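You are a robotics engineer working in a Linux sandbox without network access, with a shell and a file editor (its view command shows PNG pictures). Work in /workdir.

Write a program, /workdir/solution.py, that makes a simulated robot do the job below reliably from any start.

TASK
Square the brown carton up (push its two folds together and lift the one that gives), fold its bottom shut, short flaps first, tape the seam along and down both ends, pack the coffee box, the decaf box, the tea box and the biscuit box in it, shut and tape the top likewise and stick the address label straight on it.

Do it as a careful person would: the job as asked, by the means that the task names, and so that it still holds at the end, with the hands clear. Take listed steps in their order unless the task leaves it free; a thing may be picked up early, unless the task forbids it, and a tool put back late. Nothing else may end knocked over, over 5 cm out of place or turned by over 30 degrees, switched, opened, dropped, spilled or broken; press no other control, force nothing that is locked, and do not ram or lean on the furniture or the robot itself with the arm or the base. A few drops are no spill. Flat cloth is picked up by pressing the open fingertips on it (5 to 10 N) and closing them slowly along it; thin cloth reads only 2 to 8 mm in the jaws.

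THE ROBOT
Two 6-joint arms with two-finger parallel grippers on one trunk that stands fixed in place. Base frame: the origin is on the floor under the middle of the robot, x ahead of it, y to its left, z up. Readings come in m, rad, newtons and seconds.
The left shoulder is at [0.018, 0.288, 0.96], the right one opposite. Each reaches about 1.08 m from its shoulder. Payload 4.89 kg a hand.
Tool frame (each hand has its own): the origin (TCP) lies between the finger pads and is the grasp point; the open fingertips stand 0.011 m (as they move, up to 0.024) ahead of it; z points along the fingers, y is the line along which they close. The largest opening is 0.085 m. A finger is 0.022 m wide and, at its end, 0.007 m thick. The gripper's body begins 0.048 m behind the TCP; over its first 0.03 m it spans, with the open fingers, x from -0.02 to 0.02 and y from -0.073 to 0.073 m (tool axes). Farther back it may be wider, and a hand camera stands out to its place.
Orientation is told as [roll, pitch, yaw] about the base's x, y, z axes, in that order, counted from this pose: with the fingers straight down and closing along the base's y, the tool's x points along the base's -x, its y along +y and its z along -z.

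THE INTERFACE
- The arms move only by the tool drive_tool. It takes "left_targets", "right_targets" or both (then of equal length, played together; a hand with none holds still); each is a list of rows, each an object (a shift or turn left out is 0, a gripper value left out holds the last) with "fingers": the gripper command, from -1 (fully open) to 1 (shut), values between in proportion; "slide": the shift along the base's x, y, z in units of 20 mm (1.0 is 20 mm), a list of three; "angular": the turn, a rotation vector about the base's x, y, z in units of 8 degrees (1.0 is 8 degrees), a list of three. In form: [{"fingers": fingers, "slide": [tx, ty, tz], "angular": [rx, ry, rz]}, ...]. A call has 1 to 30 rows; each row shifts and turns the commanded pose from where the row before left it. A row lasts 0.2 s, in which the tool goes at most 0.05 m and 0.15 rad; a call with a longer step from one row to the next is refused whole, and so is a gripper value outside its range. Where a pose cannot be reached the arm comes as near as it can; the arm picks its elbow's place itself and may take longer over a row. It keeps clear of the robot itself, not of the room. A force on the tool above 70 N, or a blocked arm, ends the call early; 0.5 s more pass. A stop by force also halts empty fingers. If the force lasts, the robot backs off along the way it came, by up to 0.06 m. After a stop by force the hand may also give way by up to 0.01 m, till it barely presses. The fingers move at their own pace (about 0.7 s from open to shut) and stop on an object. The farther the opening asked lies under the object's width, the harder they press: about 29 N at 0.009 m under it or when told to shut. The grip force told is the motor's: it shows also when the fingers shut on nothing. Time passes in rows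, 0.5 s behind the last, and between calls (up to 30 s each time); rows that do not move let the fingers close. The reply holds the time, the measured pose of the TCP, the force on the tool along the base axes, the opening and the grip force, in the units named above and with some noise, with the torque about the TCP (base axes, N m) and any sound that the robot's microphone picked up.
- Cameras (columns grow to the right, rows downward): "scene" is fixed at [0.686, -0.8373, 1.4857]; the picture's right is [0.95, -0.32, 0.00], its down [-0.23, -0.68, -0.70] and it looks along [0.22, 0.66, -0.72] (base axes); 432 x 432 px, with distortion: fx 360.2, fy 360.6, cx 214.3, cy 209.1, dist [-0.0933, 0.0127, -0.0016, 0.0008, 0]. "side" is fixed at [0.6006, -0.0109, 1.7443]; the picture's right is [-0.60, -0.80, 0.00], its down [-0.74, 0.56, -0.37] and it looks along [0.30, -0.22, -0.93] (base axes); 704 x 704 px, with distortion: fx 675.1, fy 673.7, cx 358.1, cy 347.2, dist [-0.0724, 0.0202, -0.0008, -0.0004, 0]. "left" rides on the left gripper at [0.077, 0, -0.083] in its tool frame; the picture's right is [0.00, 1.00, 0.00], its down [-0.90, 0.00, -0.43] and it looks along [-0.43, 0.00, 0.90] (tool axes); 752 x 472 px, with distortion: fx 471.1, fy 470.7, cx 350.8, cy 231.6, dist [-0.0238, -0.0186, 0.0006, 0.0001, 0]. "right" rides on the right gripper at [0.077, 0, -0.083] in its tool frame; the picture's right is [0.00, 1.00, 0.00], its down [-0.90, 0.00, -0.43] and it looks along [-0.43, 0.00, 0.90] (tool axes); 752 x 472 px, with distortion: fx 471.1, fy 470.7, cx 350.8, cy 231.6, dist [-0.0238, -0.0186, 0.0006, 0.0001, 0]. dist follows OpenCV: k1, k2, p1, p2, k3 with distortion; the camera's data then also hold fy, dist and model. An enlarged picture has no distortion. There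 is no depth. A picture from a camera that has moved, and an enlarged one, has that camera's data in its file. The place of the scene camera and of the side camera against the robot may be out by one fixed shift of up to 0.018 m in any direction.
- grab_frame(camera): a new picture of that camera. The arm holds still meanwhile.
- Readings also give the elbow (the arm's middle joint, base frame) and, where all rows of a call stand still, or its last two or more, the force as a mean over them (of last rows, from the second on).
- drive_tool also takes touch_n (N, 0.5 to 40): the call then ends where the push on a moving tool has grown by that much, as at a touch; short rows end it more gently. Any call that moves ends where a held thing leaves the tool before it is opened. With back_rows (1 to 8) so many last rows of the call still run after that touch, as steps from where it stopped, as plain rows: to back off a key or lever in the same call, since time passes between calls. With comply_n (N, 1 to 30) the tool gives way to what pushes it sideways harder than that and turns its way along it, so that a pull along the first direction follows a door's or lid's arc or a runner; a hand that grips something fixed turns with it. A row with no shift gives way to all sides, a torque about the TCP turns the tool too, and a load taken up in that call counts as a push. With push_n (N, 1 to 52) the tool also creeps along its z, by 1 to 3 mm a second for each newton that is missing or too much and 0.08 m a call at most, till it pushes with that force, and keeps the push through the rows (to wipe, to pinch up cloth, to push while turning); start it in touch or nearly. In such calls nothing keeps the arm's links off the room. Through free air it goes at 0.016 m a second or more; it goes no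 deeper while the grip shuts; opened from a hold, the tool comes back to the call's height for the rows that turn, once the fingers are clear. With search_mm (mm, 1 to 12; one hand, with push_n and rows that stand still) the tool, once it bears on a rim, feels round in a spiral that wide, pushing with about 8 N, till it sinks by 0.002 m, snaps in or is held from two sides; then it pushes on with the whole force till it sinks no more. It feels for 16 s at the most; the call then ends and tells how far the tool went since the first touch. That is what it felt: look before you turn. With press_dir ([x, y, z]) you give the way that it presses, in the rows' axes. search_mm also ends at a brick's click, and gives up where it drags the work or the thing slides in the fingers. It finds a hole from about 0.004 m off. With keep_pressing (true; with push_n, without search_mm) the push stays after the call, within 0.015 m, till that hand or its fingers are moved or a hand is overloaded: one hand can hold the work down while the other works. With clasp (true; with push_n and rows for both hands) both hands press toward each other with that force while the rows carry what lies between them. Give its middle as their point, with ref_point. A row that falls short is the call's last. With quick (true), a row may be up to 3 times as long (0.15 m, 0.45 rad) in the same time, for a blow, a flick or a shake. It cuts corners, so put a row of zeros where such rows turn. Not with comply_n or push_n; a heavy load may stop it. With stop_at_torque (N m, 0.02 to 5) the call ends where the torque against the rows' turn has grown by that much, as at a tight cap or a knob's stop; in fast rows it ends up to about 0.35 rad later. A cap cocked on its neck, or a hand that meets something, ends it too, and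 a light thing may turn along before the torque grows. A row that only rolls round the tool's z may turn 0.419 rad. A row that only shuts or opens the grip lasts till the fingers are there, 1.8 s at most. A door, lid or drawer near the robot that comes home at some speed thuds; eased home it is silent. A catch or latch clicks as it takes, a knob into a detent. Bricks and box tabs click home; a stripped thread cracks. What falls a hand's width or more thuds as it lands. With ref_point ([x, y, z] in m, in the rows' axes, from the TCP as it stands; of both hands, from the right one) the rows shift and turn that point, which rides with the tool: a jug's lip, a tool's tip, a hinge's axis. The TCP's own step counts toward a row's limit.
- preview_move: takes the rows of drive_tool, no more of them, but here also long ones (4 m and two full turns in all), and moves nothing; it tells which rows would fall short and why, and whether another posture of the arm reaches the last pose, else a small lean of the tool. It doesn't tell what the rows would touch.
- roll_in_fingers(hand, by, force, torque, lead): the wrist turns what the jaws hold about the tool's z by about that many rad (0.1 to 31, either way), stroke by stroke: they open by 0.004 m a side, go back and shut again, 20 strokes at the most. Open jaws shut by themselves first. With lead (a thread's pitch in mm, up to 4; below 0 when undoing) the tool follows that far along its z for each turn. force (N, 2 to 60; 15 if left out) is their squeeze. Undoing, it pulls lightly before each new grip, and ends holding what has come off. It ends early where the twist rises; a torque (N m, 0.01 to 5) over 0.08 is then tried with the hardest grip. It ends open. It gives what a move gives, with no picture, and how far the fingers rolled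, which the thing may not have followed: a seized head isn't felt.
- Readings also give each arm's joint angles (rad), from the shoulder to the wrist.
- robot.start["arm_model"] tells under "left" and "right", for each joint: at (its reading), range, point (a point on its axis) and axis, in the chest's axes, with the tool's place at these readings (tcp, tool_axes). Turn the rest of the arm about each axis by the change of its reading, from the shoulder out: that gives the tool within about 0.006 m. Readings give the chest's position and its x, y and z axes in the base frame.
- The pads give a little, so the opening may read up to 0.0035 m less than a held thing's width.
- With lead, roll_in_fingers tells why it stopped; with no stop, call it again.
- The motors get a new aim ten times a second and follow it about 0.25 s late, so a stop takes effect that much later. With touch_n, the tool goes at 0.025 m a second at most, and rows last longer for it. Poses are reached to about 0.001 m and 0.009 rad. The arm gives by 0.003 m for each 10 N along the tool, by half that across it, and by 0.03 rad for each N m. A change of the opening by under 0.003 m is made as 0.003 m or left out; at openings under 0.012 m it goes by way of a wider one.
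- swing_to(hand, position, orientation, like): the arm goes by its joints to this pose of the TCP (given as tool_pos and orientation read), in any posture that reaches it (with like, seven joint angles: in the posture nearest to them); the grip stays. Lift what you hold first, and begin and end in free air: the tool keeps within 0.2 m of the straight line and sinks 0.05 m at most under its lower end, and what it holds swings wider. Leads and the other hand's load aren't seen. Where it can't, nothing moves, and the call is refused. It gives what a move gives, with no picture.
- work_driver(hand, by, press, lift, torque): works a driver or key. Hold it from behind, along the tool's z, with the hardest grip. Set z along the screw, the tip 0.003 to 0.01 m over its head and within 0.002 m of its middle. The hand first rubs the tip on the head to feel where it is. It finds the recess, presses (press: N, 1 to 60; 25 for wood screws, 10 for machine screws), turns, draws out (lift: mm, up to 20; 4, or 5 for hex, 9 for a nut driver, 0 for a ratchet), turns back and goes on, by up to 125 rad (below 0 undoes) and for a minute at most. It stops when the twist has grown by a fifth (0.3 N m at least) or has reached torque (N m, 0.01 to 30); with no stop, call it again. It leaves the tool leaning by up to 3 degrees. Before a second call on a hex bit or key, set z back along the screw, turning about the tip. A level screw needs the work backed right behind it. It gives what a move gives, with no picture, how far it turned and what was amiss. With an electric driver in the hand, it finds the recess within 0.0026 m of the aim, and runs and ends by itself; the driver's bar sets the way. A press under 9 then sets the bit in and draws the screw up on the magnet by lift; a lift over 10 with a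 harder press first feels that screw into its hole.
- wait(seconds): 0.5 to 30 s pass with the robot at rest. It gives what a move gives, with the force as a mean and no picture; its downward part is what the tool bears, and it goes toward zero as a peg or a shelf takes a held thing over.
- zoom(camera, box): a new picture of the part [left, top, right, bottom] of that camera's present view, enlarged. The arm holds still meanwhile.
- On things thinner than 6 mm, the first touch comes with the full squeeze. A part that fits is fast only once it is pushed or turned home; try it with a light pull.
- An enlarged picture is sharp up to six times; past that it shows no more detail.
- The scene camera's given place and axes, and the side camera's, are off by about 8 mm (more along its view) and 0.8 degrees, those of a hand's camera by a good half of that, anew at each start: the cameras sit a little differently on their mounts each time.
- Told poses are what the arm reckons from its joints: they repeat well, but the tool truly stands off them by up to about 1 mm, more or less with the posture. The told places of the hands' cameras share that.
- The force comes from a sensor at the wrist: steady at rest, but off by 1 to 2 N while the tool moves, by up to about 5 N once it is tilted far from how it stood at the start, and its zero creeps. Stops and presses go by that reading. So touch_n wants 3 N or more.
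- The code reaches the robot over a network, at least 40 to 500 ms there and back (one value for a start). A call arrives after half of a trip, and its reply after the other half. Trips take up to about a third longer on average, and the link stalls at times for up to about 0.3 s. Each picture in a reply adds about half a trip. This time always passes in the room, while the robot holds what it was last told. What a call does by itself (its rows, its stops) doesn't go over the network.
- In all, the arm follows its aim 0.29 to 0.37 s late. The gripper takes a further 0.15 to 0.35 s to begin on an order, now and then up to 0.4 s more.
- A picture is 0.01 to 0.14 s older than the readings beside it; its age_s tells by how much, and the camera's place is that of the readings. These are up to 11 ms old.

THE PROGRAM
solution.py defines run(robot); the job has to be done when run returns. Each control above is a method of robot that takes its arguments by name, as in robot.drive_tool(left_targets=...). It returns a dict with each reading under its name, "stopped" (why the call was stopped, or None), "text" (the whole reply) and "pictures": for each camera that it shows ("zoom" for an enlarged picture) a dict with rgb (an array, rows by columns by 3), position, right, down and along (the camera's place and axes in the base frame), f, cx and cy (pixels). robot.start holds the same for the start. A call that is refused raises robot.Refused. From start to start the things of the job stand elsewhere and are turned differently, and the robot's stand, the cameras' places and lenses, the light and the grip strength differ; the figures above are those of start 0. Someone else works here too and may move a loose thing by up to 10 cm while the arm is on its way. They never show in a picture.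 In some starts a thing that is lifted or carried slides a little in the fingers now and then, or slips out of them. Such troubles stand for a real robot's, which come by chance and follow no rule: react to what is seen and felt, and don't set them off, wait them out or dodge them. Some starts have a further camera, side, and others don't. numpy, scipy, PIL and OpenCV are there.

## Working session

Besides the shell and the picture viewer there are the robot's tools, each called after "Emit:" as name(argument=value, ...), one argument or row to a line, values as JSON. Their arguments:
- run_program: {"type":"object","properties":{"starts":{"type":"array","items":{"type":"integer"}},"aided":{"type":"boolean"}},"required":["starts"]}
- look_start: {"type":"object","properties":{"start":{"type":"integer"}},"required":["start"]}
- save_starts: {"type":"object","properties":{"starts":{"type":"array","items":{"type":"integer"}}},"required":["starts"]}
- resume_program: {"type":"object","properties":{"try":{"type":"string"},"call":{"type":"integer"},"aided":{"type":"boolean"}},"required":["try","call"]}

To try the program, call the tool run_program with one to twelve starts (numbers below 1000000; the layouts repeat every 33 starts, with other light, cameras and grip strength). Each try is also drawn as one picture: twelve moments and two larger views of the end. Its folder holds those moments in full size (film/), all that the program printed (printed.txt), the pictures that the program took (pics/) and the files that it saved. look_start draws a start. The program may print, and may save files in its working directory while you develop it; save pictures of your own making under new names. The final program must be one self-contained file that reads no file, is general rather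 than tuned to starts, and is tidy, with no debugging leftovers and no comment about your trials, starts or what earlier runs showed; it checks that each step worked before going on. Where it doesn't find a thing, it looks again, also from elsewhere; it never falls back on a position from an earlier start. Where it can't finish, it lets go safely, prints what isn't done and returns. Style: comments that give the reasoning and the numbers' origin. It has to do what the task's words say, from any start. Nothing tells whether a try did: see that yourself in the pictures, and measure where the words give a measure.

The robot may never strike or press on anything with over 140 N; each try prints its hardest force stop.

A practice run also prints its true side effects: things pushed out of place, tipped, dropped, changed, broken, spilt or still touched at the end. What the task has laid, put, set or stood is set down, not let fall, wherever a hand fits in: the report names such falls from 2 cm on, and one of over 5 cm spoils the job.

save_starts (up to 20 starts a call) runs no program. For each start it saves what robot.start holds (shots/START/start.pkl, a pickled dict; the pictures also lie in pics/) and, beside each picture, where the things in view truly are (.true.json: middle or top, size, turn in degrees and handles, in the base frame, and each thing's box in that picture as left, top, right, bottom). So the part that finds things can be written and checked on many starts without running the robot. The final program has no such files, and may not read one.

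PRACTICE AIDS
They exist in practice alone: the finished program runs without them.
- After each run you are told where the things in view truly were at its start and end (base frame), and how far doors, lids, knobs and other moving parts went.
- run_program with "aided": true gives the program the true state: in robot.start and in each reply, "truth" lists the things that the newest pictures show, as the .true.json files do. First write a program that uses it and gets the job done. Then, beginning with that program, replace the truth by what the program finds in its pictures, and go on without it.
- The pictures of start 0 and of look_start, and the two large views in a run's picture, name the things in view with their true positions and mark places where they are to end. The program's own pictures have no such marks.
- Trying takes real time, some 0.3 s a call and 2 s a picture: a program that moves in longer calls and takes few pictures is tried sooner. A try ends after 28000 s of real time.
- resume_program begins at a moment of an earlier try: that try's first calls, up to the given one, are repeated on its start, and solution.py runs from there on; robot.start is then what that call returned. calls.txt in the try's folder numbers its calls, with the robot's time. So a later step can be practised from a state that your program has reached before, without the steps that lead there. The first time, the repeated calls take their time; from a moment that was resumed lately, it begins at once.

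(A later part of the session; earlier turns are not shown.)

```bash
cd /workdir; ls -la src dev; wc -l src/*
```

```text
dev:
total 116
drwxr-xr-x 2 agent agent  4096 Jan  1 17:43 .
drwxr-xr-x 9 agent agent  4096 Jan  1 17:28 ..
-rw-r--r-- 1 agent agent  2671 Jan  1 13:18 common.py
-rw-r--r-- 1 agent agent  3487 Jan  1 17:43 fake.py
-rwxr-xr-x 1 agent agent   107 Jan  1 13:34 l
-rw-r--r-- 1 agent agent  9911 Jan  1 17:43 lay2.pkl
-rw-r--r-- 1 agent agent  1707 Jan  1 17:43 lay2.py
-rw-r--r-- 1 agent agent 10084 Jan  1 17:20 layouts.pkl
-rw-r--r-- 1 agent agent  1158 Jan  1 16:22 layouts.py
-rwxr-xr-x 1 agent agent   143 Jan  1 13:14 mk.sh
-rw-r--r-- 1 agent agent  1436 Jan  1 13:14 mont.py
-rw-r--r-- 1 agent agent  1268 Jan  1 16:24 s_tape.py
-rw-r--r-- 1 agent agent  1498 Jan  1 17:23 s_tape2.py
-rw-r--r-- 1 agent agent  1865 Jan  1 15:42 x_long.py
-rw-r--r-- 1 agent agent  9809 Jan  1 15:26 x_roll.py
-rw-r--r-- 1 agent agent  1340 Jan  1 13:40 x_sq.py
-rw-r--r-- 1 agent agent 14214 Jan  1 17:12 x_tape.py
-rw-r--r-- 1 agent agent 11790 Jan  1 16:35 xlib.py

src:
total 72
drwxr-xr-x 2 agent agent  4096 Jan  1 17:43 .
drwxr-xr-x 9 agent agent  4096 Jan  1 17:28 ..
-rw-r--r-- 1 agent agent  6014 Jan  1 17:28 a_geometry.py
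-rw-r--r-- 1 agent agent 13980 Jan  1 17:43 b_arms.py
-rw-r--r-- 1 agent agent  1618 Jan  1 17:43 c_eyes.py
-rw-r--r-- 1 agent agent 34655 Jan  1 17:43 d_job.py
  169 src/a_geometry.py
  278 src/b_arms.py
   36 src/c_eyes.py
  630 src/d_job.py
 1113 total
```

```bash
cd /workdir; cat src/a_geometry.py src/b_arms.py src/c_eyes.py
```

```text
"""Square a flat carton, tape its bottom, pack four boxes, tape its top and label it.

Lengths are in metres, angles in degrees unless a name says otherwise, forces in newtons.
Everything is found with the two hand cameras and by touch. The carton is worked at the
bench's near edge, where both arms reach it. In the carton's own axes x points away from
the robot across the seam, y to the left along the seam and z up from the bench.
"""
import itertools
import math
import re
from collections import namedtuple

import cv2
import numpy as np
from scipy.spatial.transform import Rotation

X, Y, Z = np.eye(3)
LEFT, RIGHT = "left", "right"
HANDS = (LEFT, RIGHT)
SIDE = {LEFT: 1, RIGHT: -1}
OTHER = {LEFT: RIGHT, RIGHT: LEFT}

# The carton, as measured on it. Its creases turn about the card's inner face.
CARD = 0.0035
HALF_LONG, HALF_WIDE = 0.11, 0.075      # half the inner length and width
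LONG_HINGE, SHORT_HINGE = 0.051, 0.047  # flap creases, from the middle of the walls
FLAP = 0.075
HALF_TUBE = LONG_HINGE + FLAP           # middle of the walls to the edge of an open flap
HALF_SHUT = LONG_HINGE + CARD           # middle of the walls to the outside of a shut end
HALF_FLAT = HALF_LONG + HALF_WIDE       # middle of the flat carton to either fold

# The goods (length, width, height), in the order in which the task names them.
BOXES = {"coffee": (0.090, 0.056, 0.042), "decaf": (0.090, 0.056, 0.042),
         "tea": (0.075, 0.052, 0.040), "biscuit": (0.085, 0.048, 0.038)}

# The tape gun, lying on its side: x from the handle's middle to the nose, z up.
GUN_GRIP = np.array([0.040, 0.0, 0.0325])      # close to the roll, so that it hangs level
GUN_ROLLER = np.array([0.233, -0.0335, 0.029])
ROLLER_RADIUS = 0.012
HANDLE_WIDTH = 0.022

# The label lies on the feeder and overhangs its front.
LABEL_LONG, LABEL_WIDE, LABEL_HEIGHT = 0.160, 0.062, 0.075


class Trouble(Exception):
    """A step went wrong in a way that the step itself cannot mend."""


class Dropped(Trouble):
    """What a hand carried has left its fingers."""


def vec(*values):
    return np.array(values, float)


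def unit(v):
    return np.asarray(v, float) / np.linalg.norm(v)


def sin(degrees):
    return np.sin(np.radians(degrees))


def cos(degrees):
    return np.cos(np.radians(degrees))


def rot(axis, degrees):
    return Rotation.from_rotvec(unit(axis) * math.radians(degrees)).as_matrix()


def rotvec(matrix):
    return Rotation.from_matrix(matrix).as_rotvec()


def wrap(degrees, period=360):
    return (degrees + period / 2) % period - period / 2


def span(first, last, step):
    """Evenly spaced values from first to last, no farther apart than step."""
    return np.linspace(first, last, int(abs(last - first) / step) + 2)


# A hand's TCP, its axes (columns) and its opening; an opening of None holds the last one.
Pose = namedtuple("Pose", "p R w", defaults=[None])
DOWN = np.diag([-1.0, 1.0, -1.0])  # fingers down, closing along y, camera toward the robot
OPEN = 0.085
HALF_FINGER = 0.011


def tip_length(opening):
    """How far the fingertips stand ahead of the TCP; they advance as they close."""
    return float(np.interp(opening, [0.02, 0.04, 0.06, OPEN], [0.0241, 0.0224, 0.019, 0.011]))


def tip_at(point, axes, opening, across=0.0):
    """The pose that puts the fingers' end (shifted along the tool's x) on a point."""
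    return Pose(point - axes @ vec(across, 0, tip_length(opening)), axes, opening)


def moved(pose, shift):
    return pose._replace(p=pose.p + shift)


def lean(toward, tilt, spin=0.0):
    """Axes of a hand spun about the vertical, its wrist then tilted toward a heading."""
    return rot(rot(Z, toward) @ Y, tilt) @ rot(Z, spin) @ DOWN


class Place:
    """A point on the bench and a heading: the axes of a thing that stands there."""

    def __init__(self, origin, yaw):
        self.origin, self.yaw = np.asarray(origin, float), float(yaw)
        self.axes = rot(Z, yaw)

    def at(self, x=0.0, y=0.0, z=0.0):
        return self.origin + self.axes @ vec(x, y, z)

    def points(self, local):
        return self.origin + np.asarray(local) @ self.axes.T

    def local(self, points):
        return (np.asarray(points) - self.origin) @ self.axes

    def pose(self, local):
        return Pose(self.points(local.p), self.axes @ local.R, local.w)

    def shifted(self, x=0.0, y=0.0, turn=0.0):
        return Place(self.at(x, y), self.yaw + turn)

    def toward(self, other, share, turn_share=None):
        turn = wrap(other.yaw - self.yaw) * (share if turn_share is None else turn_share)
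        return Place(self.origin + (other.origin - self.origin) * share, self.yaw + turn)

    def near(self, other, distance, angle, period=360):
        return (np.linalg.norm(self.origin - other.origin) < distance
                and abs(wrap(self.yaw - other.yaw, period)) < angle)


class Block:
    """A box-shaped obstacle, given by two opposite corners in the axes of a place."""

    def __init__(self, place, low, high):
        self.place, self.low, self.high = place, np.asarray(low, float), np.asarray(high, float)

    def gap(self, balls):
        """The least distance to any of the balls (rows of x, y, z, radius)."""
        p = self.place.local(balls[:, :3])
        outside = np.maximum(self.low - p, p - self.high)
        distance = np.linalg.norm(np.maximum(outside, 0), axis=1) + np.minimum(outside.max(1), 0)
        return float((distance - balls[:, 3]).min())

    def outline(self, height=0.01):
        """Points round its foot, as balls of no size, to measure gaps on the bench."""
        (x0, y0), (x1, y1) = self.low[:2], self.high[:2]
        ring = [(x, y) for x in span(x0, x1, 0.02) for y in (y0, y1)]
        ring += [(x, y) for y in span(y0, y1, 0.02) for x in (x0, x1)]
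        points = self.place.points([(x, y, height) for x, y in ring])
        return np.c_[points, np.zeros(len(ring))]


def centred_block(place, length, width, height):
    return Block(place, (-length / 2, -width / 2, 0), (length / 2, width / 2, height))


# ---------------------------------------------------------------- the arms

# Link lengths, first-joint positions and joint ranges (rad) from the robot's arm model.
UPPER_ARM, FOREARM, WRIST_OFFSET, WRIST, TOOL = 0.4254, 0.392, 0.134, 0.1, 0.242
SHOULDER = {hand: vec(0.06, 0.42 * SIDE[hand], 0.96) for hand in HANDS}
JOINT_LOW = vec(-2.95, -1.64, 0.05, -1.13, 0.15, -2.95)  # the wrist stays off its singularity
JOINT_HIGH = vec(2.95, 1.94, 2.84, 4.74, 2.95, 2.95)
GIVE = 0.0004  # metres that a pressing hand and the carton give for each newton

Posture = namedtuple("Posture", "q slack elbow bend wrist normal")


def posture(hand, pose):
    """Joint angles (rad), spare reach and link positions of the elbow-up arm at a pose."""
    s = -SIDE[hand]
    z = pose.R[:, 2]
    wrist = pose.p - TOOL * z - SHOULDER[hand]
    heading = (math.atan2(wrist[1], wrist[0])
               - s * math.asin(min(1.0, WRIST_OFFSET / math.hypot(wrist[0], wrist[1]))))
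    out = vec(math.cos(heading), math.sin(heading), 0)
    normal = s * np.cross(Z, out)
    q5 = math.acos(np.clip(z @ normal, -1, 1))
    pitch = math.atan2(-z @ out, -z[2])
    link = math.cos(pitch) * out - math.sin(pitch) * Z
    bend = wrist - WRIST * link
    reach = math.hypot(bend @ out, bend[2])
    q3 = math.acos(np.clip((reach ** 2 - UPPER_ARM ** 2 - FOREARM ** 2) / (2 * UPPER_ARM * FOREARM), -1, 1))
    q2 = math.atan2(bend @ out, bend[2]) - math.atan2(FOREARM * math.sin(q3), UPPER_ARM + FOREARM * math.cos(q3))
    q4 = (q2 + q3 - pitch + 1.337) % (2 * math.pi) - 1.337
    q6 = s * math.atan2(-pose.R[:, 0] @ np.cross(z, link), -pose.R[:, 0] @ link)
    elbow = UPPER_ARM * (math.sin(q2) * out + math.cos(q2) * Z)
    return Posture(vec(s * heading, q2, q3, q4, q5, q6), UPPER_ARM + FOREARM - reach,
                   elbow + SHOULDER[hand], bend + SHOULDER[hand], wrist + SHOULDER[hand], normal)


def pose_from_joints(hand, q, opening=None):
    s = -SIDE[hand]
    out = vec(math.cos(s * q[0]), math.sin(s * q[0]), 0)
    normal = s * np.cross(Z, out)
    pitch = q[1] + q[2] - q[3]
    link = math.cos(pitch) * out - math.sin(pitch) * Z
    wrist = (SHOULDER[hand] + WRIST * link + WRIST_OFFSET * normal
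             + UPPER_ARM * (math.sin(q[1]) * out + math.cos(q[1]) * Z)
             + FOREARM * (math.sin(q[1] + q[2]) * out + math.cos(q[1] + q[2]) * Z))
    z = normal * math.cos(q[4]) - (math.sin(pitch) * out + math.cos(pitch) * Z) * math.sin(q[4])
    x = -math.cos(q[5]) * link - math.sin(s * q[5]) * np.cross(z, link)
    return Pose(wrist + TOOL * z, np.c_[x, np.cross(z, x), z], opening)


def in_reach(hand, pose, spare=0.012):
    arm = posture(hand, pose)
    return arm.slack > spare and bool(np.all(arm.q > JOINT_LOW) and np.all(arm.q < JOINT_HIGH))


def leaning_to_reach(hand, points, axes, opening, most=45):
    """The axes, tilted toward the shoulder no more than it takes to reach all the points."""
    back = SHOULDER[hand] - np.mean(points, axis=0)
    for tilt in range(0, most + 1, 3):
        tilted = rot(np.cross(Z, back), tilt) @ axes
        if all(in_reach(hand, tip_at(point, tilted, opening)) for point in points):
            return tilted
    raise Trouble(f"the {hand} arm does not reach {np.round(points[0], 2)}")


def rod(start, end, radius):
    """A row of balls that stands for a rounded rod."""
    count = int(np.linalg.norm(np.subtract(end, start)) / (0.8 * radius)) + 2
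    return np.c_[np.linspace(start, end, count), np.full(count, radius)]


def placed(balls, origin, axes):
    return np.c_[balls[:, :3] @ axes.T + origin, balls[:, 3]]


def hand_balls(opening):
    """The gripper with its camera, in the tool's axes."""
    tip = tip_length(opening)
    parts = [rod((0, 0, -0.23), (0, 0, -0.1), 0.04), rod((0, -0.02, -0.07), (0, 0.02, -0.07), 0.022),
             [(0.08, 0, -0.102, 0.026)], rod((-0.042, 0, -0.11), (-0.042, 0, -0.095), 0.017)]
    knuckle = np.interp(opening, [0, OPEN], [0.043, 0.056])
    for s in (1, -1):
        parts += [rod((0, s * knuckle, -0.08), (0, s * knuckle, -0.055), 0.02),
                  rod((0, s * knuckle, -0.05), (0, s * (opening / 2 + 0.014), tip - 0.047), 0.017),
                  rod((0, s * (opening / 2 + 0.004), tip - 0.04), (0, s * (opening / 2 + 0.003), tip - 0.009), 0.009)]
    return np.vstack(parts)


def arm_balls(hand, pose, load=None):
    """The whole arm at a pose, with what it carries (balls in the tool's axes)."""
    arm = posture(hand, pose)
    inward, link = arm.normal, (arm.wrist - arm.bend) / WRIST
    forearm_end = arm.bend - 0.127 * inward
    gripper = hand_balls(pose.w) if load is None else np.vstack([hand_balls(pose.w), load])
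    return np.vstack([rod(SHOULDER[hand] + 0.138 * inward, arm.elbow + 0.138 * inward, 0.056),
                      rod(arm.elbow, arm.elbow + 0.15 * inward, 0.06), rod(arm.elbow, forearm_end, 0.044),
                      [(*forearm_end, 0.066)], rod(forearm_end, arm.bend, 0.044),
                      rod(arm.bend - 0.025 * link, arm.wrist + 0.015 * link, 0.046),
                      placed(gripper, pose.p, pose.R)])


def ball_gap(first, second):
    distance = np.linalg.norm(first[:, None, :3] - second[None, :, :3], axis=2)
    return float((distance - first[:, 3:] - second[:, 3]).min())


class Arms:
    """Drives both hands through absolute poses and keeps track of what the robot was told."""

    def __init__(self, robot):
        self.robot, self.reply = robot, robot.start
        self.aim = {hand: self.pose(hand)._replace(w=OPEN) for hand in HANDS}
        self.load = dict.fromkeys(HANDS)  # balls of what each hand carries
        self.pressing = {}                # hands that are to keep bearing on the work
        self.heard = ""

    def pose(self, hand):
        turn = Rotation.from_euler("xyz", self.reply[f"{hand}_orientation"]).as_matrix()
        return Pose(np.array(self.reply[f"{hand}_tool_pos"]), turn @ DOWN, self.opening(hand))

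    def force(self, hand):
        return np.array(self.reply[f"{hand}_wrist_force"])

    def opening(self, hand):
        return self.reply[f"{hand}_gripper_width"]

    def follow(self, paths, step=0.04, turn=7.0, touch=None, settle=False):
        """Drive hands through lists of poses together. Tells whether a touch ended it.

        step and turn are the most that one row (0.2 s) may go, so they set the speed.
        With settle, rows of rest are added, over which the robot averages the force.
        """
        for hand in paths:
            self.pressing.pop(hand, None)
        count = max(map(len, paths.values()))
        paths = {hand: list(path) + [path[-1]] * (count - len(path)) for hand, path in paths.items()}
        rows = self._split(paths, step, turn)
        rows += rows[-1:] * (3 if settle else 0)
        interruptions = 0
        while rows:
            batch, rows = rows[:30], rows[30:]
            stop = self._send(batch, touch)
            if stop is None:
                continue
            if "force on the tool changed" in stop:
                self._press_again()
                return True
            # Two parted fingers that leave a surface are reported as having lost something.
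            interruptions += 1
            if "held thing" not in stop or interruptions > 5:
                raise Trouble(stop)
            self._press_again()
            rest = batch[int(re.search(r"row (\d+)", stop).group(1)) - 1:] + rows or batch[-1:]
            rows = self._split({hand: [row[hand] for row in rest] for hand in paths}, step, turn)
        return False

    def go(self, hand, pose, **how):
        return self.follow({hand: [pose]}, **how)

    def shift(self, hand, by, **how):
        return self.go(hand, moved(self.aim[hand], by), **how)

    def grip(self, hand, opening):
        self.go(hand, self.aim[hand]._replace(w=opening))
        return self.opening(hand)

    def feel(self, hand, expected, way, within=0.012, force=4.0):
        """Feel along a way for a surface expected at a pose. Gives how much farther it lay, or None."""
        self.go(hand, moved(expected, -way * within), step=0.02)
        if not self.go(hand, moved(expected, way * (within + 0.004)), step=0.004, touch=force):
            return None
        return float((self.aim[hand].p - expected.p) @ way)

    def bear(self, hand, pose, way, force, zero, give=GIVE, tries=5):
        """Go to a pose, then along a way until the hand presses with a force, and keep pressing.

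        zero is the force reading in free air. Gives how far the pose had to be corrected.
        """
        extra = 0.0
        for attempt in range(tries):
            self.go(hand, moved(pose, way * extra), step=0.006, settle=True)
            missing = force - (zero - self.force(hand)) @ way
            if abs(missing) < max(0.8, 0.15 * force) or attempt == tries - 1:
                break
            extra += np.clip(missing * give, -0.006, 0.006)
        self.pressing[hand] = self.aim[hand]
        return extra

    def _press_again(self):
        """A stop makes both arms yield, so a hand that was pressing has to lean in again."""
        if self.pressing:
            self._send([dict(self.pressing)], None)

    def _split(self, paths, step, turn):
        rows, last = [], {hand: self.aim[hand] for hand in paths}
        for goal in zip(*paths.values()):
            goal = {hand: pose if pose.w is not None else pose._replace(w=last[hand].w)
                    for hand, pose in zip(paths, goal)}
            shifts = {hand: goal[hand].p - last[hand].p for hand in paths}
            turns = {hand: rotvec(goal[hand].R @ last[hand].R.T) for hand in paths}
            count = max(1, *(math.ceil(max(np.linalg.norm(shifts[hand]) / step,
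                                           np.linalg.norm(turns[hand]) / math.radians(turn))) for hand in paths))
            for share in np.arange(1, count + 1) / count:
                rows.append({hand: Pose(last[hand].p + shifts[hand] * share,
                                        Rotation.from_rotvec(turns[hand] * share).as_matrix() @ last[hand].R,
                                        goal[hand].w) for hand in paths})
            last = goal
        return rows

    def _send(self, batch, touch):
        """One call of the robot. Gives the reason why it ended early, or None."""
        call = {} if touch is None else {"touch_n": touch}
        for hand in batch[0]:
            targets = call[f"{hand}_targets"] = []
            for row in batch:
                last, pose = self.aim[hand], row[hand]
                targets.append({"slide": ((pose.p - last.p) / 0.02).tolist(),
                                "angular": (np.degrees(rotvec(pose.R @ last.R.T)) / 8).tolist()})
                if pose.w != last.w:
                    targets[-1]["fingers"] = 1 - 2 * pose.w / OPEN
                self.aim[hand] = pose
        self.reply = self.robot.drive_tool(**call)
        lines = self.reply["text"].splitlines()
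        self.heard += " ".join(line for line in lines if line.startswith("heard"))
        stop = next((line for line in lines if line.startswith("stopped") or "short" in line), None)
        if stop:
            for hand in HANDS if self.reply["stopped"] else batch[0]:
                self.aim[hand] = self.pose(hand)._replace(w=self.aim[hand].w)
        for hand in HANDS:
            if self.load[hand] is not None and stop and "held thing" in stop and f"({hand}" in stop:
                self.load[hand] = None
                raise Dropped(f"the {hand} hand lost what it held")
        return stop

    def route(self, hand, goal, obstacles, margin=0.012):
        """Poses that lead to the goal clear of the obstacles and the other arm, or None.

        The joints move evenly from pose to pose, which keeps them within their ranges. Where
        the direct way is blocked, both ends are lifted, and then also drawn toward the shoulder.
        """
        start = self.aim[hand]
        goal = goal if goal.w is not None else goal._replace(w=start.w)
        other = arm_balls(OTHER[hand], self.aim[OTHER[hand]], self.load[OTHER[hand]])
        widest = max(start.w, goal.w) if self.load[hand] is None else self.opening(hand)

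        def gaps(pose):
            balls = arm_balls(hand, pose._replace(w=widest), self.load[hand])
            return vec(ball_gap(balls, other) - 0.02, *(block.gap(balls) for block in obstacles))

        def between(first, second):
            q0, q1 = posture(hand, first).q, posture(hand, second).q
            count = int(max(np.abs(q1 - q0).max() / 0.08, np.linalg.norm(second.p - first.p) / 0.03)) + 1
            return [pose_from_joints(hand, q, goal.w) for q in np.linspace(q0, q1, count + 1)[1:]]

        def raised(pose, height, drawn):
            point = pose.p + drawn * unit((SHOULDER[hand] - pose.p) * (1, 1, 0))
            point[2] = max(point[2], height)
            axes = leaning_to_reach(hand, [point + pose.R[:, 2] * tip_length(goal.w)], pose.R, goal.w)
            return Pose(point, axes, goal.w)

        if not in_reach(hand, goal, 0.004):
            return None
        # An end that already lies closer than the margin may keep that distance.
        needed = np.minimum(margin, np.minimum(gaps(start), gaps(goal)) - 0.003)
        low = min(start.p[2], goal.p[2])
        for drawn, lift in itertools.product((0, 0.12, 0.25), (0, 0.05, 0.1, 0.16, 0.22, 0.3, 0.38)):
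            try:
                stops = [start, raised(start, low + lift, 0), raised(start, low + lift, drawn),
                         raised(goal, low + lift, drawn), raised(goal, low + lift, 0), goal]
            except Trouble:
                continue
            path = [pose for first, second in zip(stops, stops[1:])
                    if np.linalg.norm(first.p - second.p) > 1e-6 or not np.allclose(first.R, second.R)
                    for pose in between(first, second)]
            if all(np.all(gaps(pose) >= needed) for pose in path):
                return path[:-1] + [goal]
        return None


# ---------------------------------------------------------------- seeing

BENCH_GUESS = 0.74  # an ordinary bench's height, until it has been felt
CAMERA = vec(0.077, 0, -0.083)  # on the hand, in the tool's axes
CAMERA_AXES = np.c_[(0, 1, 0), (-0.9021, 0, -0.4315), (-0.4315, 0, 0.9021)]  # right, down, along


def camera_pose(eye, target, spin=0.0):
    """The pose of an open hand whose camera stands at eye and looks at target."""
    along = unit(target - eye)
    right = rot(Z, spin) @ Y
    right = unit(right - along * (right @ along))
    axes = Rotation.from_matrix(np.c_[right, np.cross(along, right), along] @ CAMERA_AXES.T).as_matrix()
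    return Pose(eye - axes @ CAMERA, axes, OPEN)


class Shape(namedtuple("Shape", "kind middle shear short long", defaults=[0.0, 90.0, 0.0, 0.0])):
    """How the carton is folded: flat, a lying tube, lying with one end shut, or standing.

    middle is the height of the walls' middle when it stands, shear the angle between its walls,
    short and long the angles to which its upper flaps are folded in.
    """

    def like(self, other):
        return self.kind == other.kind and abs(self.long - other.long) < 20

    def block(self, place):
        if self.kind == "flat":
            return flat_block(place)
        half = HALF_LONG + CARD + HALF_WIDE * abs(cos(self.shear))
        if self.kind != "standing":
            return centred_block(place, 2 * HALF_TUBE, 2 * half, 2 * (HALF_WIDE + CARD))
        top = self.middle + HALF_SHUT + FLAP * cos(min(self.short, self.long))
        return centred_block(place, 2 * (HALF_WIDE + CARD), 2 * half, top)
```

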